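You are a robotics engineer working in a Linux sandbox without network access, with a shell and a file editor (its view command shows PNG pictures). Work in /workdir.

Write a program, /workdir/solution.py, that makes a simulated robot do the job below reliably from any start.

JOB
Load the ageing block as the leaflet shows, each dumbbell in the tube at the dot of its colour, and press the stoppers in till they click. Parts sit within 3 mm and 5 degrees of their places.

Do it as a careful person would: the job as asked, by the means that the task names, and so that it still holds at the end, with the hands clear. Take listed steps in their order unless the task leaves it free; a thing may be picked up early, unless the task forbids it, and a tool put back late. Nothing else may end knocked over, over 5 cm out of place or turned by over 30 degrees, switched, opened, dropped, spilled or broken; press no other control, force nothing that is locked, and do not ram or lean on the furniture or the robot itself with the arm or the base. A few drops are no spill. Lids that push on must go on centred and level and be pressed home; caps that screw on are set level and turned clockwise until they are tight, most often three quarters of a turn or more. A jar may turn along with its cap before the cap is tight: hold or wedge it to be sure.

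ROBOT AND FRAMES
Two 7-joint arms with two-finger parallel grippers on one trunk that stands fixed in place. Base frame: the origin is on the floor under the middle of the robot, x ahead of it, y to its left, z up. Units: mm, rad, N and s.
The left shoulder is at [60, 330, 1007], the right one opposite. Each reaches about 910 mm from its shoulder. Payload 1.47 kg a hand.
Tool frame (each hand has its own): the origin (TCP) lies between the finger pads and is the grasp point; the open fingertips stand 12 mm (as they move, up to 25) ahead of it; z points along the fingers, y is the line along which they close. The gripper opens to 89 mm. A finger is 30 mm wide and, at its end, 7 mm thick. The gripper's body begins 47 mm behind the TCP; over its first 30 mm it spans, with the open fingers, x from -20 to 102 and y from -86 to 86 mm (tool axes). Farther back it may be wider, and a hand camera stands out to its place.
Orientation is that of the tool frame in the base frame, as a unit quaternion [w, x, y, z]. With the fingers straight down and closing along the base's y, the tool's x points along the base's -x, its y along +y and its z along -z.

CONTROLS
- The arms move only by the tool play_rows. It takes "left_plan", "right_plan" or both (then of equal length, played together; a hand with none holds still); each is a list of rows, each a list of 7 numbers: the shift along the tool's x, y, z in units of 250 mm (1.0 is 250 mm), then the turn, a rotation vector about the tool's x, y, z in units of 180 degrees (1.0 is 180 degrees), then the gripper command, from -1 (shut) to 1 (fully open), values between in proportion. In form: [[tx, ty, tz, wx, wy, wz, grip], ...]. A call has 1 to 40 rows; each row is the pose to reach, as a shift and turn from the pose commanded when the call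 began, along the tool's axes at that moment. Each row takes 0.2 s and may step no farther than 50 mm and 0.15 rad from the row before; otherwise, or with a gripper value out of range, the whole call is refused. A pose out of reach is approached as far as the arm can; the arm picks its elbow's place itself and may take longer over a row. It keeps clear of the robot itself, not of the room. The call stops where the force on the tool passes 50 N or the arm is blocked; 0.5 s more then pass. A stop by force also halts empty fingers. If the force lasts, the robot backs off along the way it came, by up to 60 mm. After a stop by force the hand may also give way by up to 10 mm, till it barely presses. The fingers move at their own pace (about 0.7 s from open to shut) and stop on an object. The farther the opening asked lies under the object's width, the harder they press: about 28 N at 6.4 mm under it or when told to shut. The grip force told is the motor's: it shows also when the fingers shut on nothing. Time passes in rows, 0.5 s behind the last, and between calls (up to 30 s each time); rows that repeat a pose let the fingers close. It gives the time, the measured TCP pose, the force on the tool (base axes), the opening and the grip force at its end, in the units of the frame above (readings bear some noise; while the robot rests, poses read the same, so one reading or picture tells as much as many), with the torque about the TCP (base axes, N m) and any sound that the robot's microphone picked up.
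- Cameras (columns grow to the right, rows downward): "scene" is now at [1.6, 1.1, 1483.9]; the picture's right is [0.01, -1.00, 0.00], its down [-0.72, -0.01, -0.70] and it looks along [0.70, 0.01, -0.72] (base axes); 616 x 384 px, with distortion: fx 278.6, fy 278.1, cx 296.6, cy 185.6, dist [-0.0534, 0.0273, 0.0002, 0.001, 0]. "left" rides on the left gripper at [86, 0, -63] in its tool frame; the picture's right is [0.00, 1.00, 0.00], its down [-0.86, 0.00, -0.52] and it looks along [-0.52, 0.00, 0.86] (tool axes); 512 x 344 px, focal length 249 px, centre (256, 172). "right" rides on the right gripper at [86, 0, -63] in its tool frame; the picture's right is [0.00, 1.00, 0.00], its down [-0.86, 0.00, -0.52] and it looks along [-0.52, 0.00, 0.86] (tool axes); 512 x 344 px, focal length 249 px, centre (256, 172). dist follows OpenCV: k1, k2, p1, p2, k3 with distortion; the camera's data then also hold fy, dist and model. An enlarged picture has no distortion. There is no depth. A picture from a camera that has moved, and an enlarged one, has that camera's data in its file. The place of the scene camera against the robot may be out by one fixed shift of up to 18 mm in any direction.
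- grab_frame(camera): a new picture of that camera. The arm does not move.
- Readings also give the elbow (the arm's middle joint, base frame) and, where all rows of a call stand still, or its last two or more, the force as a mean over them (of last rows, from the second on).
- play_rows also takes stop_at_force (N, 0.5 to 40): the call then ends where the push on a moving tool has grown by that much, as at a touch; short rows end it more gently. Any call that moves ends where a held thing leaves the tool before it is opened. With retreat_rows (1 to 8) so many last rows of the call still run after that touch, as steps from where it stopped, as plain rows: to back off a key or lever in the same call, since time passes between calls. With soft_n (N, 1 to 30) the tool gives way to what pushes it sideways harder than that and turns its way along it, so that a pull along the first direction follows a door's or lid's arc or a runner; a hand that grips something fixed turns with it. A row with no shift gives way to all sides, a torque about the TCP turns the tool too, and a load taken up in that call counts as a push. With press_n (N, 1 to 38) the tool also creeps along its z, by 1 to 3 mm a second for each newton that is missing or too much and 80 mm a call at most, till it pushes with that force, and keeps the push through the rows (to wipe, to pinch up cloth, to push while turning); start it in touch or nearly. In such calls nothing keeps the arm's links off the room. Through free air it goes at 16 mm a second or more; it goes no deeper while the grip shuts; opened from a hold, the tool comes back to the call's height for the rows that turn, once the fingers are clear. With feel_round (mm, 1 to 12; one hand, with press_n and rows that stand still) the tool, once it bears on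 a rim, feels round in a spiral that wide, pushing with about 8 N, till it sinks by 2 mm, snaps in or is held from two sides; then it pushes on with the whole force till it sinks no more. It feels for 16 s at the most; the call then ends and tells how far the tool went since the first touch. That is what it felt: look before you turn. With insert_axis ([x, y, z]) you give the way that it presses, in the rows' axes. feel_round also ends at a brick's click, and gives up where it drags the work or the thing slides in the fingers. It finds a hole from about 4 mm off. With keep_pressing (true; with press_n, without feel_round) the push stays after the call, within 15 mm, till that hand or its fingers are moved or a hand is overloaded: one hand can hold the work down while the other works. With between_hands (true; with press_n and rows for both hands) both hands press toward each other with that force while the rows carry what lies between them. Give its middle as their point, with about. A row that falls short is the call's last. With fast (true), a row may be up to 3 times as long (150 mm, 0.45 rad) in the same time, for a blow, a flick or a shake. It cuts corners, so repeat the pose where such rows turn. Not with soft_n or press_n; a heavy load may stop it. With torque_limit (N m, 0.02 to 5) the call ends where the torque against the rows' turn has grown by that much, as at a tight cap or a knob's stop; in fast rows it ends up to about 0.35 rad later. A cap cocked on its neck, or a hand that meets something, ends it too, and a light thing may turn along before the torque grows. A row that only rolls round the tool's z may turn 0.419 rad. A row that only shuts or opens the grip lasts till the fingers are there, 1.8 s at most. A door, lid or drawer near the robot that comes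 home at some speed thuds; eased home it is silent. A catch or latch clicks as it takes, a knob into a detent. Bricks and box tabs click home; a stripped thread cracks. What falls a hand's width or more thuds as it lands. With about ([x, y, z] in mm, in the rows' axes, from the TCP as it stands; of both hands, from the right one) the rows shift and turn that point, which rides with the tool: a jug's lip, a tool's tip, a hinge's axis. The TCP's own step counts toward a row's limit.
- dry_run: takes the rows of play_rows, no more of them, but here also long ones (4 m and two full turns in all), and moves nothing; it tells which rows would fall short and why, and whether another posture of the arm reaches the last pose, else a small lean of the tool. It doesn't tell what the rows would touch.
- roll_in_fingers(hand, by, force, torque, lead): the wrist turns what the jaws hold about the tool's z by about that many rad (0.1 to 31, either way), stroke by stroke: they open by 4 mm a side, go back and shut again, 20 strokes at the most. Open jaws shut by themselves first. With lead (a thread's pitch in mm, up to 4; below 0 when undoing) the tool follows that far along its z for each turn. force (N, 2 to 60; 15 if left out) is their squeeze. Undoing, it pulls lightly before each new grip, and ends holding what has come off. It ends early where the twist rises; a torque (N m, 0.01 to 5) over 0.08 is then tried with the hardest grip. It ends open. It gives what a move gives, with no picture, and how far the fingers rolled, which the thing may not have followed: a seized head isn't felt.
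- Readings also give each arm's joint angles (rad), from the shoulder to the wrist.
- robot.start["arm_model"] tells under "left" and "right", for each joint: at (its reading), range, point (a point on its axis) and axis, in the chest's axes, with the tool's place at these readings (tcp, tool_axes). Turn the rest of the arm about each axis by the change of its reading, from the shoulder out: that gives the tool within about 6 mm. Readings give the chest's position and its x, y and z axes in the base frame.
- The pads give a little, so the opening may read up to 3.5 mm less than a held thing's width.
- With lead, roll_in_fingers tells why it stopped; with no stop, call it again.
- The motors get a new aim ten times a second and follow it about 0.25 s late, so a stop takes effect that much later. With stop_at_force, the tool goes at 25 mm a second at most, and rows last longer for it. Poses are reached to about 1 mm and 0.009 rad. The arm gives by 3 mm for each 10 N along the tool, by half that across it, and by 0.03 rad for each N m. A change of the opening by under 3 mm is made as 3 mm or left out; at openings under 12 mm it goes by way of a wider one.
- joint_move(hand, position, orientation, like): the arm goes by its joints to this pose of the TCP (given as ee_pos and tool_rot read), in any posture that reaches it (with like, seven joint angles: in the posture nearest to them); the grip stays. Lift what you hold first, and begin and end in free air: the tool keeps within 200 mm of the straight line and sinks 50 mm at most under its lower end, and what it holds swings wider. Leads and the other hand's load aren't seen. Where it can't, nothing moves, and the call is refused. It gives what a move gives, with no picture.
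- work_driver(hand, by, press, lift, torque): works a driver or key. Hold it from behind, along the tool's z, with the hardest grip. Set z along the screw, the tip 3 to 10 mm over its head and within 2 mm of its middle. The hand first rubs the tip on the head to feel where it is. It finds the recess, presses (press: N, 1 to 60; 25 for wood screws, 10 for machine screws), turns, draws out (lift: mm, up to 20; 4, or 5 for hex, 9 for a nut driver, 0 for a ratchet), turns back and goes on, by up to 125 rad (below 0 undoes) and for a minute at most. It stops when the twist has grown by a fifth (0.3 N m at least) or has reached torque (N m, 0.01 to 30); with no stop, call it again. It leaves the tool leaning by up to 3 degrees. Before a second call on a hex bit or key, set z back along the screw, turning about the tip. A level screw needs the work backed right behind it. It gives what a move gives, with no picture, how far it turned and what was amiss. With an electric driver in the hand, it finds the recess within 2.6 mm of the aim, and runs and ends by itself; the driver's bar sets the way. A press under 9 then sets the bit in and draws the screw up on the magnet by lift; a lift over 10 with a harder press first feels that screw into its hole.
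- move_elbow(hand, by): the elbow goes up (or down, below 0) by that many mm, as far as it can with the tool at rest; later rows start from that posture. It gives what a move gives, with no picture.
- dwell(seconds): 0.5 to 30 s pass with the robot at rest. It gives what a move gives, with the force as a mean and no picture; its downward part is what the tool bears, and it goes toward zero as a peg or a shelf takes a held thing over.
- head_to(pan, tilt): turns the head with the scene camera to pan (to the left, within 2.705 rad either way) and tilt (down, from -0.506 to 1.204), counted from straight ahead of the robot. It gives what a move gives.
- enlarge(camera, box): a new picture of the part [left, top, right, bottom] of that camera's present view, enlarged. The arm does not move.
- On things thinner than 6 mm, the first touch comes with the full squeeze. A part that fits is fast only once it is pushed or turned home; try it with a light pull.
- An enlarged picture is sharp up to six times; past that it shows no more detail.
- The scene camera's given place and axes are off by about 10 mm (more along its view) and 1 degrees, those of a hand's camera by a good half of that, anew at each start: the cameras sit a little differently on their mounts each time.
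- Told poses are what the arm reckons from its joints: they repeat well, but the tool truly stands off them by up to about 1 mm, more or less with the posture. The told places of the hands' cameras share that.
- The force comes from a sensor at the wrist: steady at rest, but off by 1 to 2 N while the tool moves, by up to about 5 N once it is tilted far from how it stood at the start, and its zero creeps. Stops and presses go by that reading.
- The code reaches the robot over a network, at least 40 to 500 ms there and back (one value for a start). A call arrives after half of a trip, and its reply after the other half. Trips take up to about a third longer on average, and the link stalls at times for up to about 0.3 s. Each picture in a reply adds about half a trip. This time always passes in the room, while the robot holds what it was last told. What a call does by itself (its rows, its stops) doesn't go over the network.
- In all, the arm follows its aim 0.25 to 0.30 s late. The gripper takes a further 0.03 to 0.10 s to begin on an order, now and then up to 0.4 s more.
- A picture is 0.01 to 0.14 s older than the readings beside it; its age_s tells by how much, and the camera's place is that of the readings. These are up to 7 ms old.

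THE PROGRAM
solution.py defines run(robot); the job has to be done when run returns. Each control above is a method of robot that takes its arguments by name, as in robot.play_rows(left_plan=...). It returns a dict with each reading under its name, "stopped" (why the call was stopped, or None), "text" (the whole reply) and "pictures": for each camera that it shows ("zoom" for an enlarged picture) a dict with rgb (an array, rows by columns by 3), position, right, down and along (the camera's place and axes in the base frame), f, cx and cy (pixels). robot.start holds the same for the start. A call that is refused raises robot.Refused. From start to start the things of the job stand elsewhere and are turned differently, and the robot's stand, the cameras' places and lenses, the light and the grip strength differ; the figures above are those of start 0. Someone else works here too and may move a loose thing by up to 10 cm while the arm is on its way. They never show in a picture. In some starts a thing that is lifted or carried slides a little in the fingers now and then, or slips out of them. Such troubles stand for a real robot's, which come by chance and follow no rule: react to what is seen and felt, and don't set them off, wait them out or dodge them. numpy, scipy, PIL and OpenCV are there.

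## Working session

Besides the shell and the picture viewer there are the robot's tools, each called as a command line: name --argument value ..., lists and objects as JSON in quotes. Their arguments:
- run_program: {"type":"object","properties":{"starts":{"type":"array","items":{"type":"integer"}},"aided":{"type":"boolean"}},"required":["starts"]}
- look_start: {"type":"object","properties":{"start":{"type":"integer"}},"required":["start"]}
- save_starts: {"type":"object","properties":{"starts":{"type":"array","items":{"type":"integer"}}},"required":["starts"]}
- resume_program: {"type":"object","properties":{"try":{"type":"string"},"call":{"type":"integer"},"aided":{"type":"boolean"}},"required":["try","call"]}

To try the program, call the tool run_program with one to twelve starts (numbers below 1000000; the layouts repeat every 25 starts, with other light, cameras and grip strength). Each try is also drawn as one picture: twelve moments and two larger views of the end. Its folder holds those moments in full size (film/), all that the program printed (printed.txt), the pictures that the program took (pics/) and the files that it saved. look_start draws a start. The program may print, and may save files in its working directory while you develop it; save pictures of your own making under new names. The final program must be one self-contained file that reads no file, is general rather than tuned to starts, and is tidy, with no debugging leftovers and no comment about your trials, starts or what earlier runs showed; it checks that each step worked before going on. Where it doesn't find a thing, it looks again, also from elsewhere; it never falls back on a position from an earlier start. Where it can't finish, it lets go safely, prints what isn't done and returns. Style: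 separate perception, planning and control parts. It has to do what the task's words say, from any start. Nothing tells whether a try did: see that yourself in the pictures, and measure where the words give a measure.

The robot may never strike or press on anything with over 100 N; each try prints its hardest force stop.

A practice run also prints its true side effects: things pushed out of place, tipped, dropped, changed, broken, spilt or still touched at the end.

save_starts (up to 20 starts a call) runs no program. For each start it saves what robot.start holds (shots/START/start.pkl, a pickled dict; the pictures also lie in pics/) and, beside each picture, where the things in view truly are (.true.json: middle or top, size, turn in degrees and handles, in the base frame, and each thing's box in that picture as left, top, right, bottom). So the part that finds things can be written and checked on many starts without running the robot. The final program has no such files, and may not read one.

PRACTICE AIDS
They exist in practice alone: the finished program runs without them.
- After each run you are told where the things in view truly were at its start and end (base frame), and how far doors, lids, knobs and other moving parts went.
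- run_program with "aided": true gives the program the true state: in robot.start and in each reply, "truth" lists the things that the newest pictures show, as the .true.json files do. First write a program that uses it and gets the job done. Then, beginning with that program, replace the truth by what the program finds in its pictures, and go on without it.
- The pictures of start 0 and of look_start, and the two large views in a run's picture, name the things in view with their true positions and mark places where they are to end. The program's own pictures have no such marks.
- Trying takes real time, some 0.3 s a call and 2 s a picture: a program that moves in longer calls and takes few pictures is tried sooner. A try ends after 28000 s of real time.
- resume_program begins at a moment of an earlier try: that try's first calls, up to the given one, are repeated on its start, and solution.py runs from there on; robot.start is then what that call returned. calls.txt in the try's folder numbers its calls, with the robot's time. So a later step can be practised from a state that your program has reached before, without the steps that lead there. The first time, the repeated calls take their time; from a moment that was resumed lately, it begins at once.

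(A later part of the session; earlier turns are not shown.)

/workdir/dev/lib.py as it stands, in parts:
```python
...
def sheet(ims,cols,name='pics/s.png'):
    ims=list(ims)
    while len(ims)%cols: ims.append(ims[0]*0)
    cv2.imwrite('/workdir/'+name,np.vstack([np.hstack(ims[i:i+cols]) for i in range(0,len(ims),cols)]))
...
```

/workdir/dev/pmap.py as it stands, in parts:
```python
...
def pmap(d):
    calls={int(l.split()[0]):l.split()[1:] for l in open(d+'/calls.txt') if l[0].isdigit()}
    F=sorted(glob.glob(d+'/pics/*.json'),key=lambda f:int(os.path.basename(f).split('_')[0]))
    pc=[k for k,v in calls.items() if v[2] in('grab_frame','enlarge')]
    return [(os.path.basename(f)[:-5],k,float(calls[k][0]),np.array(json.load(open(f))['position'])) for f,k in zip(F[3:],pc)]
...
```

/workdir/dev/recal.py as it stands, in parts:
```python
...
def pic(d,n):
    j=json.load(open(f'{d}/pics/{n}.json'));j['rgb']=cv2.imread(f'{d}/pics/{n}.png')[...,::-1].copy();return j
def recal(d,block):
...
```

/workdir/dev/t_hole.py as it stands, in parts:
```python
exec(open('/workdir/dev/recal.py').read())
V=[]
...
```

```bash
cd /workdir && cat runs/095_start204/printed.txt && ls runs/095_start204 && ls runs/095_start204/pics | wc -l && cat src/e_job.py
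```

```text
The block is loaded.
calls.txt
film
film.png
pics
printed.txt
solution.py
320


class Surveyor:
    """Looks with the hands' cameras and keeps the layout up to date."""

    def __init__(self, arms, layout):
        self.arms, self.layout = arms, layout

    def use(self, side):
        """One arm works at a time."""
        for arm in self.arms.values():
            if arm.side != side:
                arm.park()
        if self.arms[side].rests_at is PARKED[side]:
            self.arms[side].get_ready()
        return self.arms[side]

    def look_down(self, target, distance, swing=0.0, plumb=False):
        """Brings the camera that gets there best over a target."""
        views = {side: plan_view(side, target, distance, self.layout.obstacles(), swing, plumb) for side in SIDES}
        side = min(SIDES, key=lambda side: views[side][1] + flat_distance(target, SHOULDERS[side]) / 1000)
        arm, pose = self.use(side), views[side][0]
        if not arm.travel(pose):
            arm.get_ready()
            arm.travel(pose)
        arm.rest_force()
        return arm

    def survey(self):
        for arm in self.arms.values():
            arm.unwind(PARKED[arm.side])
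            arm.park()
        self.find_block()
        bench = np.mean([self.calibrate(side) for side in SIDES])
        block = self.layout.places["block"]
        block[2] = bench
        for name, usual in (("tray", -1), ("rack", 1)):
            self.find(name, [np.array([WORK_SPOT[0], block[1] + usual * y, bench]) for y in (280, 170, 420, -280)])

    def find_block(self):
        """A first, rough place of the block, and with it the height of the bench."""
        for side, y in (("left", 110), ("right", -110), ("left", 300), ("right", -300)):
            arm = self.use(side)
            arm.move(Pose(np.array([WORK_SPOT[0] - 50, y, 1200]), tool_axes(-0.3 * np.sign(y), PLUMB_VIEW)))
            view = arm.look()
            place, score = max((search(view, FIXTURES["block"], WORK_SPOT + [0, y, z], 260, 3, ALL_ROUND)
                                for z in (-20, 0, 20)), key=lambda found: found[1])
            log('block', place, score)
            if score > 0.65:
                self.layout.places["block"] = place
                return
        raise Setback("the block wasn't found")

    def calibrate(self, side):
        """Finds how a hand's camera sits on its mount, from views of the block; gives the height of the bench."""
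        for _ in range(ATTEMPTS):
            arm, block, views, places, stand_offs = self.use(side), self.layout.places["block"], [], [], []
            for pose in plan_calibration(side, block[:3] + BLOCK_TOP * UP, self.layout.obstacles()):
                arm.move(pose)
                arm.rest_force()
                view = arm.look()
                rough = search(view, FIXTURES["block"], block[:3], 35, 2, block[3] + np.radians(np.arange(-6, 7, 2)))[0]
                place, share = refine(view, BLOCK_FACE, rough, free=(0, 1, 2, 3))
                if share > 0.6:
                    views.append(view)
                    places.append(place)
                    stand_offs.append(view.tool_position - arm.pose.position)
            arm.park()
            if len(views) >= 6:
                correction, block, misfit = calibrate(views, places)
                log('cal', side, len(views), correction[:3], correction[3:] * 1e3, block, '%.2f' % misfit)
                if misfit < 0.25:
                    arm.correction, arm.stand_off = correction, np.median(stand_offs, 0)
                    log('stand off', arm.stand_off, np.std(stand_offs, 0))
                    self.layout.places["block"] = block - np.r_[arm.stand_off, 0]
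                    return self.layout.bench
            self.find_block()
        raise Setback("the cameras couldn't be set right")

    def find(self, name, spots):
        """Seeks a fixture from over each spot in turn and measures it from straight above; gives that view."""
        for spot in spots:
            for _ in range(3):
                view = self.look_down(spot + BLOCK_TOP * UP, 280).look()
                place = see_fixture(view, name, spot)
                if place is None:
                    break
                if flat_distance(place[:3], spot) < 40:
                    self.layout.places[name] = place
                    return view
                spot = place[:3]
        raise Setback(f"the {name} wasn't found")

    def find_again(self, name):
        known = self.layout.places[name][:3]
        return self.find(name, [known + shift for shift in ([0, 0, 0], [0, 100, 0], [0, -100, 0], [-70, 0, 0])])

    def pair_colours(self):
        """For each hole the slot of the dumbbell that has its dot's colour."""
        view = self.find_again("rack")
        tabs = [view.colour(in_base(self.layout.places["rack"], TAB_LINE + top))
                for (kind, _), top in self.layout.stock.items() if kind is DUMBBELL]
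        view = self.find_again("block")
        middles = in_base(self.layout.places["block"], DOTS + BLOCK_TOP * UP)
        dots = [view.colour(rings(4, middle).points) for middle in middles]
        log('colours', match_colours(dots, tabs), *np.round(dots), *np.round(tabs))
        return match_colours(dots, tabs)

    def follow(self, arm, name):
        """Measures a fixture from where the hand is, so that the hand's own errors drop out; False if it is hidden."""
        known = self.layout.places[name]
        place = follow_fixture(arm.look(), name, known)
        if place is None:
            return False
        self.layout.places[name] = place
        if np.linalg.norm((place - known) * [1, 1, 0, 100]) > 10:
            raise Setback(f"the {name} has moved")
        return True

    def locate(self, arm, kind, top, yaw=0.0):
        return see_part(arm.look_closely(top, kind.width + 40), kind, top, 6, yaw)

    def look_into_tube(self, seat):
        """How far the dumbbell's top and its foot are off its seat, or None."""
        for swing in (0.0, 0.6):
            arm = self.look_down(self.layout.seat_top(DUMBBELL, seat), 190, swing, plumb=True)
            self.follow(arm, "block")
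            middle = self.layout.seat_top(DUMBBELL, seat)
            seen = see_dumbbell(arm.look_closely(middle, 45), middle)
            if seen:
                return seen
        return None

    def off_centre(self, kind, name, spot):
        """From straight above: how far a part's top is off a spot on a fixture, or None if it isn't there."""
        arm = self.look_down(in_base(self.layout.places[name], spot), 170, plumb=True)
        self.follow(arm, name)
        top = in_base(self.layout.places[name], spot)
        seen = self.locate(arm, kind, top)
        return None if seen is None else seen - top

    def off_seat(self, kind, seat):
        return self.off_centre(kind, "block", kind.seats[seat] + kind.seated_top * UP)

    def is_seated(self, kind, seat):
        return (self.look_into_tube(seat) if kind is DUMBBELL else self.off_seat(kind, seat)) is not None

    def mouth_offset(self, kind, seat):
        """Tubes have play in the block, so the mouth that takes a stopper or a pipe is off the seat's middle."""
        offset = self.off_seat({STOPPER: TUBE, VENT: STOPPER}[kind], seat) if kind in (STOPPER, VENT) else None
        log('  mouth', offset)
        return np.zeros(3) if offset is None else offset

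    def slant(self, kind):
        """Where a part's lower end is against its top. The thermometer leans in its slot, and stays so when held."""
        if kind is not THERMOMETER:
            return np.zeros(3)
        offset = self.off_centre(kind, kind.board, kind.slots[0] + kind.stock_top * UP)
        log('  slant', offset)
        return np.zeros(3) if offset is None else -1.6 * offset / max(np.linalg.norm(offset) / 2, 1)

    def find_part(self, kind, slot):
        """Seeks a part in its slot and then elsewhere. One that isn't found is struck from the stock."""
        self.find_again(kind.board)
        self.layout.lying.pop((kind, slot), None)
        known = self.layout.stock_top(kind, slot)
        top = self.locate(self.look_down(known, 230), kind, known, self.layout.places[kind.board][3])
        if top is not None:
            self.layout.note_stock(kind, slot, top)
        elif not (kind in SILHOUETTES and self.find_lying(kind, slot) or self.find_standing(kind, slot)):
            del self.layout.stock[kind, slot]

    def find_standing(self, kind, slot):
        """Seeks a part that stands free all round its slot, on its board and on the bench."""
        known = self.layout.stock_top(kind, slot)
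        others = [self.layout.stock_top(*part) for part in self.layout.stock if part[0] is kind and part[1] != slot]
        others += [self.layout.seat_top(*part) for part in self.layout.loaded if part[0] is kind]
        for shift in ([0, 0, 0], [0, 80, 0], [0, -80, 0], [-70, 0, 0], [60, 0, 0]):
            arm = self.look_down(known + shift, 230)
            view = arm.look()
            top = see_part(view, kind, known, 130, taken=others)
            if top is not None:
                height = self.layout.floor_at(top) + kind.length
                sight = (top - view.position) * (height - view.position[2]) / (top - view.position)[2]
                top = self.locate(arm, kind, view.position + sight)
            if top is not None:
                self.layout.note_stock(kind, slot, top)
                return True
        return False

    def find_lying(self, kind, slot):
        """Seeks a slim part that has fallen, all the way from its board to the block."""
        board, block = (self.layout.places[name][:3] for name in (kind.board, "block"))
        for x, share in itertools.product((0, 90, -110), (0.5, 0, 1)):
            spot = board + share * (block - board) + [x, 0, AXIS_WHEN_LYING[kind] + BOARD_TOP / 2]
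            arm = self.look_down(spot, 260)
            rough = see_lying(arm.look(), kind, spot, 180)
            if rough is not None and self.locate_lying(arm, kind, slot, rough):
                return True
        return False

    def locate_lying(self, arm, kind, slot, rough):
        middle = np.r_[rough[:2], self.layout.floor_at(rough[:3]) + AXIS_WHEN_LYING[kind]]
        place = see_lying(arm.look_closely(middle, 130), kind, middle, 12)
        if place is not None:
            self.layout.lying[kind, slot] = place
        return place is not None

    def check_lying(self, arm, kind, slot):
        arm.rest_force()
        if not self.locate_lying(arm, kind, slot, self.layout.lying[kind, slot]):
            raise Setback("it isn't where it lay")


class Handling:
    """What one hand does with one part."""

    def __init__(self, surveyor, grasp, kind, slot):
        self.surveyor, self.layout, self.arm = surveyor, surveyor.layout, surveyor.use(grasp.side)
        self.grasp, self.kind, self.slot = grasp, kind, slot

    def holds(self):
        width = self.grasp.width
        return self.arm.grip < width and max(width - 3, 1.5) < self.arm.opening < width + 1.5

    def check_hold(self):
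        if not self.holds():
            raise Setback("it isn't in the fingers")

    @property
    def source(self):
        return self.layout.stock_top(self.kind, self.slot)

    def visit_board(self):
        self.arm.swing_to(backed_off(self.grasp.raised(self.source, TAKE), CLEAR_HEIGHT))
        self.surveyor.follow(self.arm, self.kind.board)

    def approach(self, goal):
        """Goes over the part; False if the arm couldn't take it from there to the goal."""
        arm, grasp = self.arm, self.grasp
        arm.get_ready()
        start, end = grasp.raised(self.source, TAKE), grasp.raised(goal, LEAVE)
        entry = backed_off(start, CLEAR_HEIGHT)
        route = [grasp.pose(self.source, TAKE), start, swing_between(start, end), end,
                 grasp.pose(goal + grasp.fall * UP, LEAVE), end]
        if not arm.can_follow(swing_between(arm.pose, entry), entry, start, *route):
            log('  dry run failed')
            return False
        self.visit_board()
        arm.grip = grasp.width + grasp.spare
        arm.go(grasp.raised(self.source, TAKE), grasp.pose(self.source + (grasp.depth + 22) * UP, TAKE))
        return arm.can_follow(*route)

    def pick(self):
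        arm, grasp, kind = self.arm, self.grasp, self.kind
        top = self.surveyor.locate(arm, kind, self.source, self.layout.places[kind.board][3])
        if top is None:
            raise Setback("it isn't where it was")
        self.layout.note_stock(kind, self.slot, top)
        arm.settle(grasp.pose(top + (grasp.depth + 4) * UP, TAKE))
        if arm.feel_down(grasp.pose(top, TAKE), 5, step=2.5) > 2.5:
            raise Setback("the fingers met something")
        arm.settle(grasp.pose(top, TAKE))
        arm.set_grip(grasp.width - 4 if kind is STOPPER else max(grasp.width - 7, 0))
        self.check_hold()
        arm.go(self.over(top, TAKE, kind.holder_top), step=4)
        arm.go(grasp.raised(top, TAKE), step=20)
        self.check_hold()

    def foot_offset(self, slant):
        """Where the held part's lower end is against where it would be if the part hung straight.

        A stopper that came down off centre would rock the tube and topple the dumbbell, so it is looked at.
        A dumbbell that hangs by its edges is centred by the pads and can only swing ahead or back.
        """
        arm, grasp = self.arm, self.grasp
        top = arm.pose.position - grasp.positions(np.zeros(3), arm.pose.heading)
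        if self.kind is STOPPER:
            seen = see_held_stopper(arm.look_closely(top, 50), top)
            self.dbg2(top, seen)
            if seen is not None:
                return (seen - top) * FLAT
        if self.kind is DUMBBELL and grasp.width == DUMBBELL.width:
            foot = top - DUMBBELL.length * UP
            seen, forward = see_foot(arm.look_closely(foot, 30), foot, arm.pose.heading), level(arm.pose.heading)
            if seen is not None:
                return 0.7 * ((seen - foot) @ forward) * forward
        return turn((grasp.headings[LEAVE] - grasp.headings[TAKE]) * UP) @ slant

    def bring(self, top, stage, mouth):
        """Carries the part over a place and sinks till its lower end is a little above the mouth there."""
        self.arm.swing_to(self.grasp.raised(top, stage), step=30)
        if not self.arm.move(self.over(top, stage, mouth), step=8, stop_at_force=6):
            raise Setback("something is in the way")
        self.check_hold()

    def over(self, top, stage, mouth):
        return self.grasp.pose(np.r_[top[:2], self.layout.bench + mouth + self.kind.length + self.grasp.depth], stage)

    def sight_block(self, top, mouth):
        """Measures the block from over the goal or, where the hand hides it there, from a little farther back."""
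        grasp, heading = self.grasp, self.grasp.headings[LEAVE]
        if self.surveyor.follow(self.arm, "block"):
            return
< truncated lines 314-390 >
....grasp.pose(contact, 1).position, arm.force - zero)
        self.dbg('touch')
        arm.play([arm.pose.shifted(way * min(k / 14, 1)) for k in range(1, 18)])
        log('  drawn', way, arm.pose.position - self.grasp.pose(contact, 1).position, arm.force - zero)
        self.dbg('drawn')
        arm.go(arm.pose.shifted(5 * UP), step=0.7)
        self.dbg('lifted')
        arm.go(self.over(contact + way, LEAVE, DUMBBELL.mouth), step=4)

    def lever_tube(self, mouth, way):
        """Tips a tube along the way with the held pipe. Over the rim of its hole, its foot then slides back."""
        arm, inside = self.arm, self.grasp.pose(mouth + (self.kind.length - 10) * UP, LEAVE)
        if arm.feel_down(inside, 3, step=2.5) > 3:
            raise Setback("the pipe didn't get into the tube")
        arm.go(inside.shifted(7 * way), step=2)
        arm.move(inside.shifted(15 * way), step=0.4, stop_at_force=4)
        log('  levered', (arm.pose.position - inside.position) @ way, arm.force, arm.stopped)
        self.dbg('levered')
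        arm.go(inside.shifted(5 * way), step=0.3)
        self.dbg('eased')

    def put_back(self):
        """Returns the part to where it was taken from, as deep as it will go."""
        with suppress(Setback):
            self.arm.swing_to(self.grasp.raised(self.source, TAKE), step=30)
            self.visit_board()
        with suppress(Setback):
            self.bring(self.source, TAKE, self.kind.holder_top)
        with suppress(Setback):
            self.insert(self.source, TAKE, self.kind.holder_top)
        self.release()

    def rise(self):
        height = self.grasp.raised(np.zeros(3), TAKE).position[2]
        if self.arm.pose.position[2] < height - 2:
            self.arm.move(self.arm.pose.at_height(height), step=20)

    def finish(self):
        """Leaves the hand empty and clear of everything."""
        if self.holds():
            self.rise()
            self.put_back()
        elif self.arm.grip < self.grasp.width:
            self.arm.set_grip(max(self.arm.opening, self.grasp.width) + SPARE_TO_LEAVE)
        self.rise()


class Retrieval(Handling):
    """What one hand does with a part that lies: it takes it with plumb fingers and carries it with level ones."""

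    def way_down(self):
        """Poses with plumb fingers: at the parking place, high over the part, low over it and on it."""
        place = self.layout.lying[self.kind, self.slot]
        heading = self.grasp.headings[TAKE] + wrapped(place[3] - self.grasp.headings[TAKE], np.pi)
        way = plan_descent(self.arm.side, self.grasp.over_lying(self.kind, place[:3], heading))
        return [Pose(PARKED[self.arm.side].position, way[0].axes), *way]

    def approach(self, goal):
        arm, grasp = self.arm, self.grasp
        arm.get_ready()
        end, way = grasp.raised(goal, LEAVE), self.way_down()
        if not arm.can_follow(swing_between(arm.pose, end), end, grasp.pose(goal + grasp.fall * UP, LEAVE), end):
            log('  dry run failed (leave)')
            return False
        arm.park()
        arm.unwind(way[0])
        log('  way', arm.can_follow(*way), arm.q)
        return arm.can_follow(*way)

    def descend(self):
        *_, high, low, pose = self.way_down()
        self.arm.go(high)
        self.arm.go(low, step=5, stop_at_force=5)
        self.arm.touch_floor(pose)

    def pick(self):
        arm = self.arm
        arm.go(self.way_down()[1])
        self.surveyor.check_lying(arm, self.kind, self.slot)
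        arm.set_grip(RETRIEVAL_OPENING)
        self.descend()
        arm.set_grip(max(self.grasp.width - 7, 0))
        self.check_hold()
        self.dbg('gripped')
        arm.go(arm.pose.shifted(12 * UP), step=4)
        arm.go(*self.way_down()[-2::-1], step=25)
        self.dbg('up')
        arm.unwind(READY[arm.side])
        self.check_hold()

    def put_back(self):
        """Lays the part down where it lay."""
        with suppress(Setback):
            self.arm.swing_to(READY[self.arm.side])
            self.arm.unwind(self.way_down()[0])
            self.descend()
        self.release()

    def rise(self):
        """Plumb fingers go back up the way they came."""
        if self.arm.pose.axes[2, 2] < -0.9:
            for pose in self.way_down()[-2::-1]:
                if pose.position[2] > self.arm.pose.position[2]:
                    self.arm.move(pose, step=25)
            self.arm.unwind(PARKED[self.arm.side])
        super().rise()


class Relocation(Handling):
    """What one hand does with a pipe that lies where it can't be retrieved: it lays it down on the tray."""

    @property
    def source(self):
        return self.layout.lying[self.kind, self.slot][:3]

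    def pick(self):
        arm, grasp = self.arm, self.grasp
        self.surveyor.check_lying(arm, self.kind, self.slot)
        arm.touch_floor(grasp.pose(self.source, TAKE))
        arm.set_grip(grasp.width - 7)
        self.dbg('gripped')
        self.check_hold()
        arm.go(arm.pose.shifted(12 * UP), step=4)

    def put_back(self):
        with suppress(Setback):
            self.arm.swing_to(self.grasp.raised(self.layout.laying_spot, LEAVE), step=30)
            self.arm.touch_floor(self.grasp.pose(self.layout.laying_spot, LEAVE))
        self.release()


class Job:
    """Loads the block step by step."""

    def __init__(self, robot):
        self.arms = {side: Arm(robot, side) for side in SIDES}
        self.layout = Layout()
        self.surveyor = Surveyor(self.arms, self.layout)
        self.dumbbell_slots = []
        self.hand, self.tried = None, []
        self.shifted, self.standing, self.clicked = set(), set(), set()

    def slots(self, kind):
        return [slot for other, slot in self.layout.stock if other is kind]

    @contextmanager
    def holding(self, kind, slots, goal):
        """Picks a part, in a new way if one has failed before; whatever happens then, the hand ends empty and clear."""
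        lying = [slot for slot in slots if (kind, slot) in self.layout.lying]
        options = [(grasp, slot) for slot in slots
                   for grasp in (plan_retrievals if slot in lying else plan_grasps)(self.layout, kind, slot, goal)]
        for _ in range(min(len(options), 20)):
            options.sort(key=lambda option: option[0].cost + 15 * self.tried.count(option[0].style))
            grasp, slot = options.pop(0)
            self.tried.append(grasp.style)
            log(kind.name, slot, f"{grasp.side} t{np.degrees(grasp.tilt):.0f} h{np.degrees(grasp.headings[0]):.0f}>{np.degrees(grasp.headings[1]):.0f} c{grasp.cost:.0f} w{grasp.width} z{grasp.height:.0f} f{grasp.fall}")
            self.hand = (Retrieval if slot in lying else Handling)(self.surveyor, grasp, kind, slot)
            try:
                if self.hand.approach(goal):
                    self.hand.pick()
                    yield self.hand
                    return
            finally:
                self.hand.finish()
        self.hand = None
        raise Setback("there is none within reach")

    def transfer(self, kind, seat):
        """One attempt at taking a part from its slot to its seat."""
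        slots = [slot for slot in self.slots(kind) if kind is not DUMBBELL or slot == self.dumbbell_slots[seat]]
        aside, slant = self.surveyor.mouth_offset(kind, seat), self.surveyor.slant(kind)
        with self.holding(kind, slots, self.layout.seat_top(kind, seat)) as hand:
            hand.bring(self.layout.seat_top(kind, seat) + aside, LEAVE, kind.mouth)
            hand.sight_block(self.layout.seat_top(kind, seat) + aside, kind.mouth)
            top = self.layout.seat_top(kind, seat) + aside
            aim = top + hand.grasp.fall * UP - hand.foot_offset(slant)
            hand.insert(aim, LEAVE, kind.mouth)
            hand.let_go(aim)
            if kind is STOPPER:
                self.press_home(seat, top)
            if kind is not DUMBBELL:
                seen = self.surveyor.locate(hand.arm, kind, top)
                if seen is None or flat_distance(seen, top) > 4:
                    raise Setback("the hand's camera doesn't show it in its seat")
        if kind is DUMBBELL and not self.surveyor.is_seated(kind, seat):
            raise Setback("it isn't seen in its tube")

    def relocate_pipe(self, slot, goal):
        """Moves a fallen pipe to where it can be retrieved."""
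        for grasp in plan_relocations(self.layout, slot, goal)[:12]:
            log('relocate', f"{grasp.side} t{np.degrees(grasp.tilt):.0f} h{np.degrees(grasp.headings[0]):.0f}>{np.degrees(grasp.headings[1]):.0f} c{grasp.cost:.0f} s{grasp.spare:.0f}", self.layout.lying[VENT, slot])
            hand = Relocation(self.surveyor, grasp, VENT, slot)
            try:
                if hand.approach(self.layout.laying_spot):
                    hand.pick()
                    return
            finally:
                hand.finish()

    def recover(self, kind, seat):
        """After a setback: tells whether the part is in its seat after all, and else prepares the next attempt."""
        self.surveyor.find_again("block")
        fallen = [slot for slot in self.slots(kind) if (kind, slot) in self.layout.lying]
        if self.hand:
            if self.surveyor.is_seated(kind, seat):
                return True
            self.surveyor.find_part(kind, self.hand.slot)
        elif kind is VENT and fallen:
            with logged():
                self.relocate_pipe(fallen[0], self.layout.seat_top(kind, seat))
            self.surveyor.find_part(kind, fallen[0])
        return False

    def load(self, kind, seat):
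        """Brings one part into its seat; after a setback it looks at how things stand and tries again."""
        self.tried = []
        for _ in range(ATTEMPTS + 2):
            self.hand = None
            try:
                self.transfer(kind, seat)
                break
            except Setback as why:
                log('!! SETBACK', kind.name, seat, why)
                print(f"Setback with {kind.name} {seat + 1}: {why}. Looking again.")
            if self.recover(kind, seat):
                break
        else:
            raise Setback("all attempts failed")
        del self.layout.stock[kind, self.hand.slot]
        self.layout.loaded.add((kind, seat))

    def press_home(self, seat, top):
        if any(self.hand.press(top, most) for most in (30, 36, 40)):
            self.clicked.add(seat)

    def press_again(self, seat):
        """Goes back to a stopper that sits in its tube's mouth but hasn't been heard to click."""
        top = self.layout.seat_top(STOPPER, seat) + self.surveyor.mouth_offset(VENT, seat)
        arm = self.surveyor.use(self.hand.grasp.side)
        if arm.travel(self.hand.grasp.pose(top + 30 * UP, LEAVE)):
            self.press_home(seat, top)
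            self.hand.rise()

    @contextmanager
    def pipe_over(self, seat, aside):
        """Holds a vent pipe over a tube, to serve as a tool; it goes back to its slot afterwards."""
        goal = self.layout.seat_top(DUMBBELL, seat) + VENT.length * UP
        try:
            with self.holding(VENT, self.slots(VENT), goal) as hand:
                hand.bring(goal + aside, LEAVE, DUMBBELL.mouth)
                hand.sight_block(goal + aside, DUMBBELL.mouth)
                yield hand
        except Setback:
            if self.hand:
                self.surveyor.find_part(VENT, self.hand.slot)
            raise

    def right_dumbbell(self, seat, top, foot):
        """Draws a leaning dumbbell's top over its foot."""
        lean = unit(top - foot)
        way = (np.clip(foot @ lean, -6, 5) - top @ lean) * lean
        with self.pipe_over(seat, top) as hand:
            hand.draw_upright(self.layout.seat_top(DUMBBELL, seat) + top, way)

    def centre_dumbbell(self, seat, offset):
        """Brings a dumbbell nearer to its place by shifting its tube within the play of the hole."""
        self.shifted.add(seat)
        with self.pipe_over(seat, np.zeros(3)) as hand:
            hand.lever_tube(self.layout.seat_top(TUBE, seat), unit(offset))

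    def stand_up(self, seat):
        """Looks down a tube and puts the dumbbell right if need be; tells whether it then stands in the middle.

        While it falls back the same way, it is drawn a little farther past its foot each time.
        """
        beyond, self.tried = None, []
        for attempts_left in range(2 * ATTEMPTS, -1, -1):
            with logged():
                seen = self.surveyor.look_into_tube(seat)
                if seen is None:
                    return False
                top, foot = seen
                if flat_distance(top, foot) > 1:
                    lean = unit(top - foot)
                    beyond = lean * (0 if beyond is None else np.clip(beyond @ lean - 1.2, -2.4, 2.4))
                    if attempts_left:
                        self.right_dumbbell(seat, top, foot + beyond)
                elif flat_distance(top, 0) > TOLERANCE - 1 and seat not in self.shifted and attempts_left > 2:
                    self.centre_dumbbell(seat, top)
                else:
                    return flat_distance(top, 0) < TOLERANCE
        return False

    def step(self, kind, seat):
        """One part of the leaflet's list. A dumbbell is checked once more before its tube is shut."""
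        if kind is STOPPER and self.stand_up(seat):
            self.standing.add(seat)
        self.load(kind, seat)
        if kind is DUMBBELL:
            self.stand_up(seat)
        if kind is STOPPER and seat not in self.clicked:
            self.press_again(seat)

    def run(self):
        self.surveyor.survey()
        self.dumbbell_slots = self.surveyor.pair_colours()
        order = plan_order(self.layout)
        if order != KINDS:
            print("The thermometer goes in before its turn: later on the hand couldn't get at its hole.")
        for kind in order:
            for seat in plan_seats(self.layout, kind):
                try:
                    self.step(kind, seat)
                except Setback as why:
                    print(f"Giving up {kind.name} {seat + 1}: {why}.")

    def wind_up(self):
        """Takes the hands clear and tells what isn't done."""
        for arm in self.arms.values():
            arm.park()
        shut = [seat for seat in range(len(HOLES)) if (STOPPER, seat) in self.layout.loaded]
        flaws = [f"{kind.name} {seat + 1} isn't loaded"
                 for kind in KINDS for seat in range(len(kind.seats)) if (kind, seat) not in self.layout.loaded]
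        flaws += [f"dumbbell {seat + 1} wasn't seen upright and centred" for seat in shut if seat not in self.standing]
        flaws += [f"stopper {seat + 1} didn't click" for seat in shut if seat not in self.clicked]
        print(f"Not done: {'; '.join(flaws)}." if flaws else "The block is loaded.")


def run(robot):
    job = Job(robot)
    try:
        job.run()
    except (Setback, robot.Refused) as why:
        print(f"Can't go on: {why}.")
    job.wind_up()
```

View /workdir/runs/095_start204/film.png

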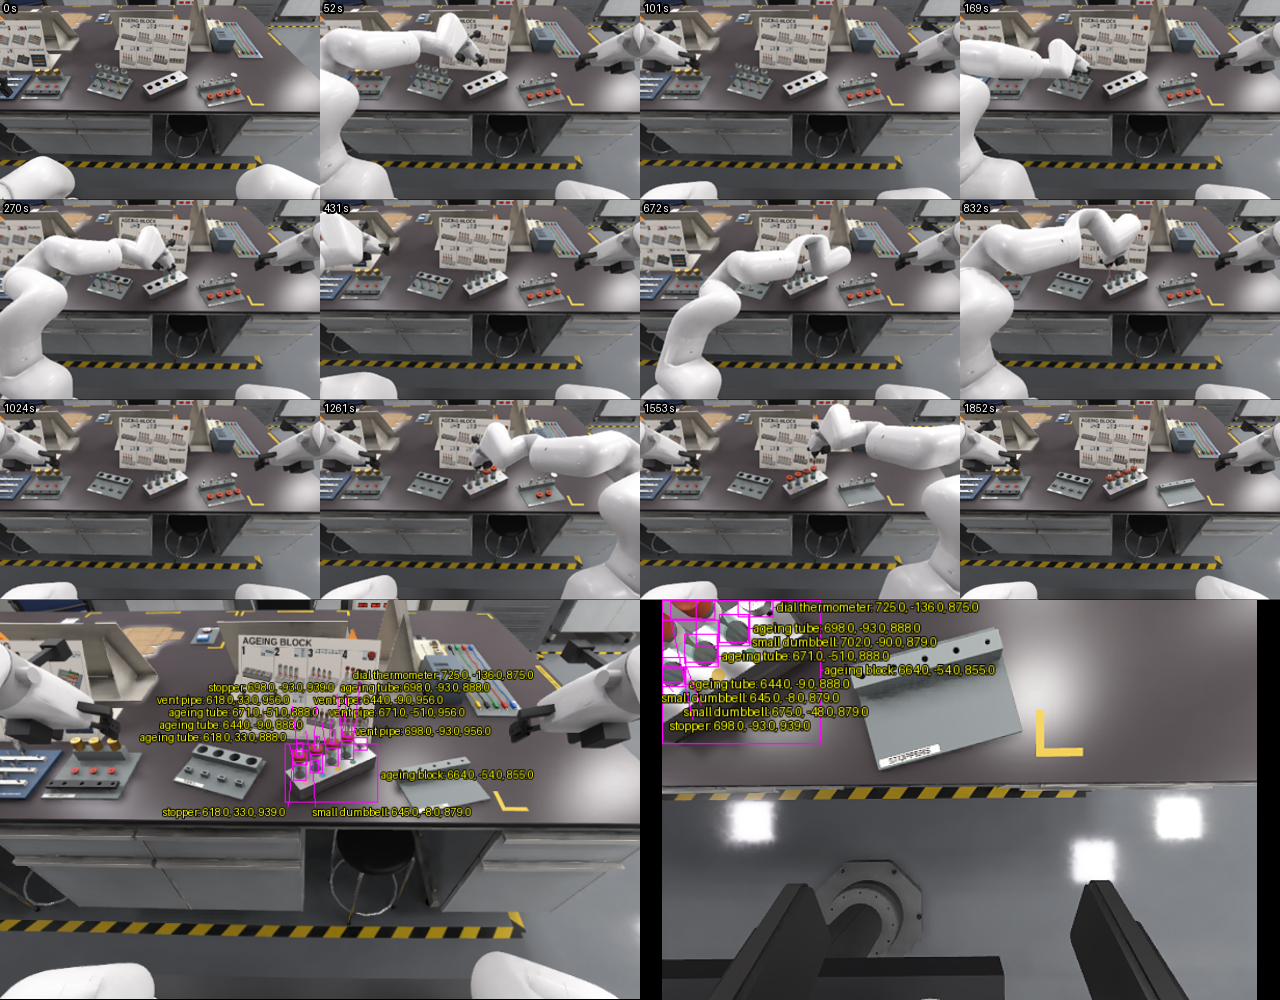

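```bash
cd /workdir && cat dev/pmap.py dev/recal.py dev/lib.py | head -150; sed -n 310,395p src/e_job.py
```

```text
import glob,json,numpy as np,os,sys
def pmap(d):
    calls={int(l.split()[0]):l.split()[1:] for l in open(d+'/calls.txt') if l[0].isdigit()}
    F=sorted(glob.glob(d+'/pics/*.json'),key=lambda f:int(os.path.basename(f).split('_')[0]))
    pc=[k for k,v in calls.items() if v[2] in('grab_frame','enlarge')]
    return [(os.path.basename(f)[:-5],k,float(calls[k][0]),np.array(json.load(open(f))['position'])) for f,k in zip(F[3:],pc)]
if __name__=='__main__':
    for n,k,t,p in pmap(sys.argv[1]):
        if float(sys.argv[2])<t<float(sys.argv[3]): print(n,k,t,p.round(),end=' | ')
# offline: pictures and camera calibration of an unaided run
exec(open('/workdir/dev/lib.py').read())
import json,os
sys.path.insert(0,'/workdir/dev')
from pmap import pmap
def pic(d,n):
    j=json.load(open(f'{d}/pics/{n}.json'));j['rgb']=cv2.imread(f'{d}/pics/{n}.png')[...,::-1].copy();return j
def recal(d,block):
    f=d+'/cal.pkl'
    if os.path.exists(f): return pickle.load(open(f,'rb'))
    P=pmap(d);out={}
    for side in SIDES:
        names=[n for n,k,t,p in P[1:19] if n.endswith(side)];views,places=[],[]
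        for n in names:
            v=View(pic(d,n))
            rough=search(v,FIXTURES['block'],block[:3],35,2,block[3]+np.radians(np.arange(-6,7,2)))[0]
            place,share=refine(v,BLOCK_FACE,rough,free=(0,1,2,3))
            if share>.6: views.append(v);places.append(place)
        out[side]=calibrate(views,places)
    pickle.dump(out,open(f,'wb'));return out
import pickle,glob,sys,time
for f in ('a_head','b_see','c_plan'): exec(open(f'/workdir/src/{f}.py').read())
np.set_printoptions(precision=2,suppress=True,linewidth=220)
def log(*a): pass
def load(d): return pickle.load(open(d+'/data.pkl','rb'))
def tr(T,n): return sorted([t for t in T if t['name']==n and t['centre'][1]<620],key=lambda t:-t['centre'][1])
def draw(view,shape,sc=2,col=(0,255,0),im=None):
    if im is None: im=cv2.resize(view.rgb[...,::-1].astype('u1'),None,fx=sc,fy=sc,interpolation=cv2.INTER_CUBIC)
    for p in view.project(shape.points): cv2.circle(im,tuple(int(round(v)) for v in (p+.5)*sc-.5),1 if sc>1 else 0,col,-1)
    return im
def sheet(ims,cols,name='pics/s.png'):
    ims=list(ims)
    while len(ims)%cols: ims.append(ims[0]*0)
    cv2.imwrite('/workdir/'+name,np.vstack([np.hstack(ims[i:i+cols]) for i in range(0,len(ims),cols)]))
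def snaps(d):
    S=pickle.load(open(d+'/snaps.pkl','rb'))
    for s in S: s['pic']['rgb']=cv2.imdecode(s['pic']['rgb'],1)
    return S
def view(s): return View(s['pic'],s['corr'])
def img(s,sc=1):
    im=cv2.resize(np.ascontiguousarray(s['pic']['rgb'][...,::-1]),None,fx=sc,fy=sc,interpolation=cv2.INTER_AREA if sc<1 else cv2.INTER_CUBIC)
    cv2.putText(im,'%.0f %s'%(s['clock'],s['tag'][-32:]),(4,16),0,.5,(0,255,255),1);return im
                self.arm.go(grasp.raised(behind, LEAVE), step=20)
                log('  stepped back')
                if self.surveyor.follow(self.arm, "block"):
                    break
        if flat_distance(self.arm.pose.position, grasp.raised(top, LEAVE).position) > 20:
            self.bring(top, LEAVE, mouth)

    def insert(self, top, stage, mouth):
        """Lowers the part home; where it lands on the rim, it tries all round."""
        arm, grasp = self.arm, self.grasp
        for offset in [np.zeros(3)] + [radius * level(k * np.pi / 3) for radius in (1, 2.2, 3.5) for k in range(6)]:
            arm.settle(self.over(top + offset, stage, mouth))
            short = arm.sink(grasp.pose(top + offset, stage))
            log('  insert', offset, '%.1f' % short, arm.force)
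            self.check_hold()
            if short < min(grasp.depth, self.layout.bench + mouth + self.kind.length - top[2]) - 2:
                return
        raise Setback("it didn't go in")

    def release(self):
        self.arm.set_grip(max(self.grasp.width + SPARE_TO_LEAVE, 12.5))
        self.arm.go(self.arm.pose.shifted((self.grasp.depth + 15) * UP), step=8)

    def let_go(self, top):
        """Leaves the part in its seat. One that has still to fall is let go from rest, so that it falls straight."""
        if self.grasp.fall:
            self.arm.settle(self.grasp.pose(top, LEAVE))
            self.arm.rest_force()
        self.release()

    def press(self, top, most):
        """Presses a stopper down with the corners of the fingertips; tells whether it clicked.

        The arm yields sideways under load. That would rock the tube and the dumbbell in it, so it is taken out.
        """
        arm, axes = self.arm, self.grasp.pose(top, LEAVE).axes
        corner = np.array([-PAD_HALF_WIDTH, 0, finger_length(PRESS_OPENING)])
        arm.set_grip(PRESS_OPENING)
        arm.settle(Pose(top + 4 * UP - axes @ corner, axes))
        zero, start = arm.rest_force(), arm.pose.point(corner)
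        sent, shift, loads, drifts = np.zeros(3), -5 * UP, [], []
        for _ in range(20):
            arm.creep(shift)
            sent, force, moved = sent + shift, arm.force - zero, arm.pose.point(corner) - start
            clicked = "snap" in arm.text
            if clicked or force[2] > most or moved[2] < -11:
                break
            loads.append(force[2])
            drifts.append(moved - sent - SIDE_GIVE * force)
            shift = (plan_counter_shift(loads, drifts, force[2] + 3.3) - sent) * FLAT - 3 * UP
        log('  press', clicked, force)
        arm.creep(moved[2] * UP - sent, 3 * UP)
        arm.go(arm.pose.shifted(22 * UP))
        arm.set_grip(self.grasp.width + SPARE_TO_LEAVE)
        return clicked

    def draw_upright(self, top, way):
        """Sets the held pipe's end lightly on a leaning dumbbell's top and draws that top along the way."""
        arm = self.arm
        for inward in (2.0, 3.5):
            contact = top + inward * unit(way) + self.kind.length * UP
            arm.settle(self.over(contact, LEAVE, DUMBBELL.mouth))
            if arm.feel_down(self.grasp.pose(contact + 4 * UP, LEAVE), 3, step=2.5) < 12:
                break
        else:
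            raise Setback("the pipe didn't get into the tube")
        zero = arm.rest_force()
        for _ in range(12):
            arm.play([arm.pose.shifted(-0.8 * UP)] * 3)
            if arm.force[2] - zero[2] > 2.2:
                break
        log('  touch', arm.pose.position - self.grasp.pose(contact, 1).position, arm.force - zero)
        self.dbg('touch')
        arm.play([arm.pose.shifted(way * min(k / 14, 1)) for k in range(1, 18)])
        log('  drawn', way, arm.pose.position - self.grasp.pose(contact, 1).position, arm.force - zero)
        self.dbg('drawn')
        arm.go(arm.pose.shifted(5 * UP), step=0.7)
        self.dbg('lifted')
        arm.go(self.over(contact + way, LEAVE, DUMBBELL.mouth), step=4)

    def lever_tube(self, mouth, way):
        """Tips a tube along the way with the held pipe. Over the rim of its hole, its foot then slides back."""
        arm, inside = self.arm, self.grasp.pose(mouth + (self.kind.length - 10) * UP, LEAVE)
        if arm.feel_down(inside, 3, step=2.5) > 3:
            raise Setback("the pipe didn't get into the tube")
        arm.go(inside.shifted(7 * way), step=2)
```

```bash
cd /workdir && cat src/a_head.py; cat src/d_ctrl.py
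```

```text
"""Loads the ageing block in the leaflet's order: tubes, dumbbells by colour, stoppers, vent pipes, thermometer.

Perception fits the outlines of the block, the boards and the parts to the pictures of the hand cameras.
Planning picks, for each part, the arm and the way of holding it that reach both its slot and its seat.
Control carries that out and checks each step by sight, feel or sound. After a setback it looks again, picks up
what has fallen and stands up a dumbbell that leans.
Lengths are in mm, angles in rad and forces in N; places are in the base frame unless said otherwise.
"""

import copy
import itertools
from contextlib import contextmanager, suppress
from dataclasses import dataclass, field, replace

import cv2
import numpy as np
from scipy import ndimage
from scipy.optimize import least_squares, linear_sum_assignment
from scipy.spatial.transform import Rotation

# ------------------------------------------------------------------ geometry

UP = np.array([0.0, 0.0, 1.0])
FLAT = np.array([1.0, 1.0, 0.0])


def turn(vector):
    return Rotation.from_rotvec(vector).as_matrix()


def turn_vector(matrix):
    return Rotation.from_matrix(matrix).as_rotvec()


def level(angle):
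    """Horizontal unit vector(s) at an angle from the base's x axis."""
    return np.stack([np.cos(angle), np.sin(angle), np.zeros_like(angle)], axis=-1)


def wrapped(angle, period=2 * np.pi):
    return (angle + period / 2) % period - period / 2


def unit(vector):
    return vector / np.linalg.norm(vector)


def flat_distance(a, b):
    return np.linalg.norm((np.asarray(a) - b)[..., :2], axis=-1)


@dataclass(frozen=True)
class Pose:
    """A position, and a rotation whose columns are the x, y and z axes."""
    position: np.ndarray
    axes: np.ndarray

    def shifted(self, shift):
        return Pose(self.position + shift, self.axes)

    def point(self, offset):
        return self.position + self.axes @ offset

    def at_height(self, height):
        return self.shifted((height - self.position[2]) * UP)

    @property
    def heading(self):
        """The way that a hand faces whose fingers close along a level line."""
        return np.arctan2(self.axes[0, 1], -self.axes[1, 1])

    def turned(self, vector, about):
        return Pose(about + turn(vector) @ (self.position - about), turn(vector) @ self.axes)

    def towards(self, other, share):
        swing = turn_vector(self.axes.T @ other.axes)
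        return Pose(self.position + share * (other.position - self.position), self.axes @ turn(share * swing))


def row(xs, y):
    return np.array([[x, y, 0.0] for x in xs])


def in_base(place, points):
    """Points given in a thing's own axes, for that thing at a place (x, y, z, yaw)."""
    return points @ turn(place[3] * UP).T + place[:3]


# ------------------------------------------------------- the kit and the hand

@dataclass(frozen=True, eq=False)
class Kind:
    """One kind of part. Heights count from the bench; slots and seats lie in the axes of board and block.

    `mouth` is the height of the opening that takes the part; `falls` are the heights over its seat at which
    it may be let go, where the fingers can't follow it all the way.
    """
    name: str
    width: float
    length: float
    grip_depths: tuple
    board: str
    slots: np.ndarray
    stock_top: float
    holder_top: float
    seats: np.ndarray
    seated_top: float
    mouth: float
    falls: tuple = (0,)


BLOCK_TOP = 50.0
BOARD_SIZE, BOARD_TOP = np.array([220.0, 160.0]), 8.0
HOLES = row((-98, -48, 2, 52), 8)
DOTS = row((-98, -48, 2, 52), -26)
COLUMNS = (-81, -27, 27, 81)

TUBE = Kind("tube", 30, 100, (30, 22, 16), "rack", row(COLUMNS, 44), 108, 31, HOLES, 108, BLOCK_TOP)
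DUMBBELL = Kind("dumbbell", 12.3, 75, (8,), "rack", row(COLUMNS, -35), 83, 25, HOLES, 86.5, 108, (31.5,))
STOPPER = Kind("stopper", 34, 26, (11, 9), "tray", row(COLUMNS, -32), 34, 8, HOLES, 122.5, 108)
VENT = Kind("vent pipe", 7, 65, (17,), "tray", row((-90, -46, -2, 42), 44), 76, 41, HOLES, 159.5, 122.5)
THERMOMETER = Kind("thermometer", 36, 73, (10, 8), "tray", row((86,), 44), 82, 41, row((103.3,), 8), 82, BLOCK_TOP,
                   (0, 16, 33))
KINDS = (TUBE, DUMBBELL, STOPPER, VENT, THERMOMETER)
DUMBBELL_THICKNESS = 3.0
VENT_COLLAR = 15.0
AXIS_WHEN_LYING = {DUMBBELL: DUMBBELL_THICKNESS / 2, VENT: VENT_COLLAR / 2}

SIDES = ("left", "right")
FULL_OPENING = 88.8
MOUNT = Pose(np.array([86.0, 0.0, -63.5]), np.array([[0, -0.8563, -0.5165], [1, 0, 0], [0, -0.5165, 0.8563]]))
FOCAL, FRAME = 249.0, np.array([512.0, 344.0])


# ------------------------------------------------------------------- control

OUTWARD = {"left": 1, "right": -1}
PARKED = {side: Pose(np.array([430.0, 380 * sign, 1170]), tool_axes(0.0, PLUMB_VIEW)) for side, sign in OUTWARD.items()}
READY = {side: Pose(np.array([620.0, 450 * sign, 1090]), tool_axes(0.2 * sign, 0.7)) for side, sign in OUTWARD.items()}
EASY_POSTURE = [-0.2, 0.0, 0.0, 2.2, 0.0, 0.4, 0.0]
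CLEAR_HEIGHT = 1060.0
WORK_SPOT = np.array([640.0, 0.0, 830.0])
MOST_ROWS = 40
ATTEMPTS = 4
TOLERANCE = 3.0
PRESS_OPENING = 14.0
SIDE_GIVE = 0.5


class Setback(Exception):
    """A step didn't work out; it may be tried again."""


class Arm:
    """One arm with its gripper and camera: moves in base coordinates and keeps the latest readings."""

    def __init__(self, robot, side):
        self.robot, self.side = robot, side
        self.note(robot.start)
        self.grip = self.opening
        self.correction, self.stand_off = np.zeros(6), np.zeros(3)
        self.rests_at = None

    def note(self, reply):
        w, x, y, z = reply[f"{self.side}_tool_rot"]
        self.pose = Pose(np.array(reply[f"{self.side}_ee_pos"], float), Rotation.from_quat([x, y, z, w]).as_matrix())
        self.force = np.array(reply.get(f"{self.side}_mean force", reply[f"{self.side}_contact_force"]), float)
        self.opening = reply[f"{self.side}_opening"]
        self.text = reply.get("text", "")
        self.stopped = reply.get("stopped")

    def rows(self, path):
        command = float(np.clip(2 * self.grip / FULL_OPENING - 1, -1, 1))
        return {f"{self.side}_plan": [[*(self.pose.axes.T @ (pose.position - self.pose.position) / 250).tolist(),
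                                       *(turn_vector(self.pose.axes.T @ pose.axes) / np.pi).tolist(), command]
                                      for pose in path]}

    def play(self, path, **options):
        self.rests_at = None
        self.note(self.robot.play_rows(**self.rows(path), **options))
        return not self.stopped and "out of reach" not in self.text

    def can_follow(self, *poses):
        count = MOST_ROWS // len(poses)
        path = [first.towards(second, (k + 1) / count)
                for first, second in zip((self.pose, *poses), poses) for k in range(count)]
        return "fall short" not in self.robot.dry_run(**self.rows(path))["text"]

    def move(self, goal, step=35.0, **options):
        """Goes to a pose on a straight line; False if the arm was stopped or fell short."""
        while True:
            angle = np.linalg.norm(turn_vector(self.pose.axes.T @ goal.axes))
            count = int(max(np.linalg.norm(goal.position - self.pose.position) / step, angle / 0.13)) + 1
            path = [self.pose.towards(goal, (k + 1) / count) for k in range(min(count, MOST_ROWS))]
            arrived = self.play(path, **options)
            if count <= MOST_ROWS or not arrived:
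                return arrived

    def go(self, *poses, **options):
        for pose in poses:
            if not self.move(pose, **options):
                raise Setback(self.stopped or "the arm fell short")

    def settle(self, pose):
        """Goes to a pose and takes up what the arm then stands off it."""
        for _ in range(4):
            if (np.linalg.norm(pose.position - self.pose.position) < 0.35
                    and np.linalg.norm(turn_vector(self.pose.axes.T @ pose.axes)) < 0.004):
                break
            self.go(pose)

    def feel_down(self, goal, force, step=0.8):
        """Sinks slowly until it is at the goal or meets something; tells how far above the goal it ends."""
        self.move(goal, step=step, stop_at_force=force)
        return self.pose.position[2] - goal.position[2]

    def sink(self, goal):
        """Feels its way down, going on from wherever it gave way to as long as that gains ground."""
        short = self.feel_down(goal, 3)
        for _ in range(5):
            if short < 2:
                break
            before, short = short, self.feel_down(self.pose.at_height(goal.position[2]), 5)
            log('   sink %.1f > %.1f' % (before, short), self.pose.position - goal.position)
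            if before - short < 1.5:
                break
        return short

    def touch_floor(self, pose):
        """Sinks to a pose, or as near to it as leaves the fingertips all but resting on what lies under them."""
        self.go(pose.shifted(12 * UP), step=5, stop_at_force=5)
        self.settle(pose.shifted(12 * UP))
        if self.feel_down(pose.shifted(-3 * UP), 3) > 5:
            raise Setback("the fingers met something")
        self.go(self.pose.shifted(0.3 * UP))

    def creep(self, *shifts):
        """Makes small shifts slowly and evenly, then rests so that the force is a mean."""
        path = [self.pose]
        for shift in shifts:
            count, begin = min(int(np.linalg.norm(shift) / 0.8) + 1, 30), path[-1]
            path += [begin.shifted(shift * (k + 1) / count) for k in range(count)]
        self.play(path[1:] + path[-1:] * 3)

        self.grip = opening
        self.play([self.pose])

    def rest_force(self):
        self.play([self.pose] * 3)
        return self.force

    def swing_to(self, pose, **options):
        """Travels over the bench."""
        if abs(pose.heading - self.pose.heading) > np.pi / 2:
            self.go(swing_between(self.pose, pose), **options)
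        self.go(pose, **options)

    def travel(self, pose):
        """Goes to a pose over the top of everything; False if it didn't get there."""
        if self.pose.position[2] < CLEAR_HEIGHT - 2:
            self.move(backed_off(self.pose, CLEAR_HEIGHT))
        self.grip = FULL_OPENING
        with suppress(Setback):
            self.swing_to(backed_off(pose, CLEAR_HEIGHT))
            return pose.position[2] >= CLEAR_HEIGHT or self.move(pose)
        return False

    def unwind(self, pose):
        """Goes to a pose in free air by the joints, into the posture from which the bench is easiest to reach."""
        x, y, z, w = Rotation.from_matrix(pose.axes).as_quat().tolist()
        with suppress(self.robot.Refused):
            self.note(self.robot.joint_move(hand=self.side, position=pose.position.tolist(), orientation=[w, x, y, z],
                                            like=EASY_POSTURE))

    def park(self):
        """Draws back out of the other arm's way."""
        pose = PARKED[self.side]
        if self.rests_at is not pose and not self.travel(pose):
            self.unwind(pose)
        self.rests_at = pose

    def get_ready(self):
        pose = READY[self.side]
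        if self.rests_at is not pose:
            self.travel(pose)
            self.unwind(pose)
        self.rests_at = pose

    def view_of(self, picture):
        """The camera's told places stand off the hand's by a fixed shift; views are brought in line with the hand."""
        return View({**picture, "position": picture["position"] - self.stand_off}, self.correction)

    def look(self):
        return self.view_of(self.robot.grab_frame(camera=self.side)["pictures"][self.side])

    def look_closely(self, point, size):
        """An enlarged picture of about that many mm round a point."""
        seen = (point - self.pose.position - self.pose.axes @ MOUNT.position) @ self.pose.axes @ MOUNT.axes
        half = np.clip(size / 2 / seen[2] * FOCAL, 29, FRAME[1] / 2 - 1) * FRAME / FRAME[1]
        middle = np.clip(seen[:2] / seen[2] * FOCAL + FRAME / 2, half, FRAME - half)
        reply = self.robot.enlarge(camera=self.side, box=np.r_[middle - half, middle + half].tolist())
        return self.view_of(reply["pictures"]["zoom"])
```

```bash
cd /workdir && cat > dev/plumbs.py <<'E'
# sheet of all plumb zoom pictures (camera looks straight down) of an unaided run
import sys
exec(open('/workdir/dev/recal.py').read())
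d=sys.argv[1];out=sys.argv[2] if len(sys.argv)>2 else 'pics/s.png'
ims=[]
for n,k,t,p in pmap(d):
    if not n.endswith('zoom'): continue
    j=pic(d,n)
    if j['along'][2]>-0.97 or t<float(sys.argv[3]) : continue
    im=j['rgb'][...,::-1];h,w=im.shape[:2]
    f=j['f'];r=int(f*20/190)
    r=min(r,h//2)
    c=cv2.resize(im[h//2-r:h//2+r,w//2-r:w//2+r],(200,200),interpolation=cv2.INTER_AREA)
    cv2.putText(c,'%d t%.0f'%(k,t),(2,12),0,.42,(0,255,255),1);cv2.putText(c,'%.0f %.0f %.0f'%tuple(p),(2,195),0,.42,(0,255,255),1)
    ims.append(c)
sheet(ims,7,out)
E
python dev/plumbs.py runs/095_start204 pics/s.png 300
```

```text
(no output)
```

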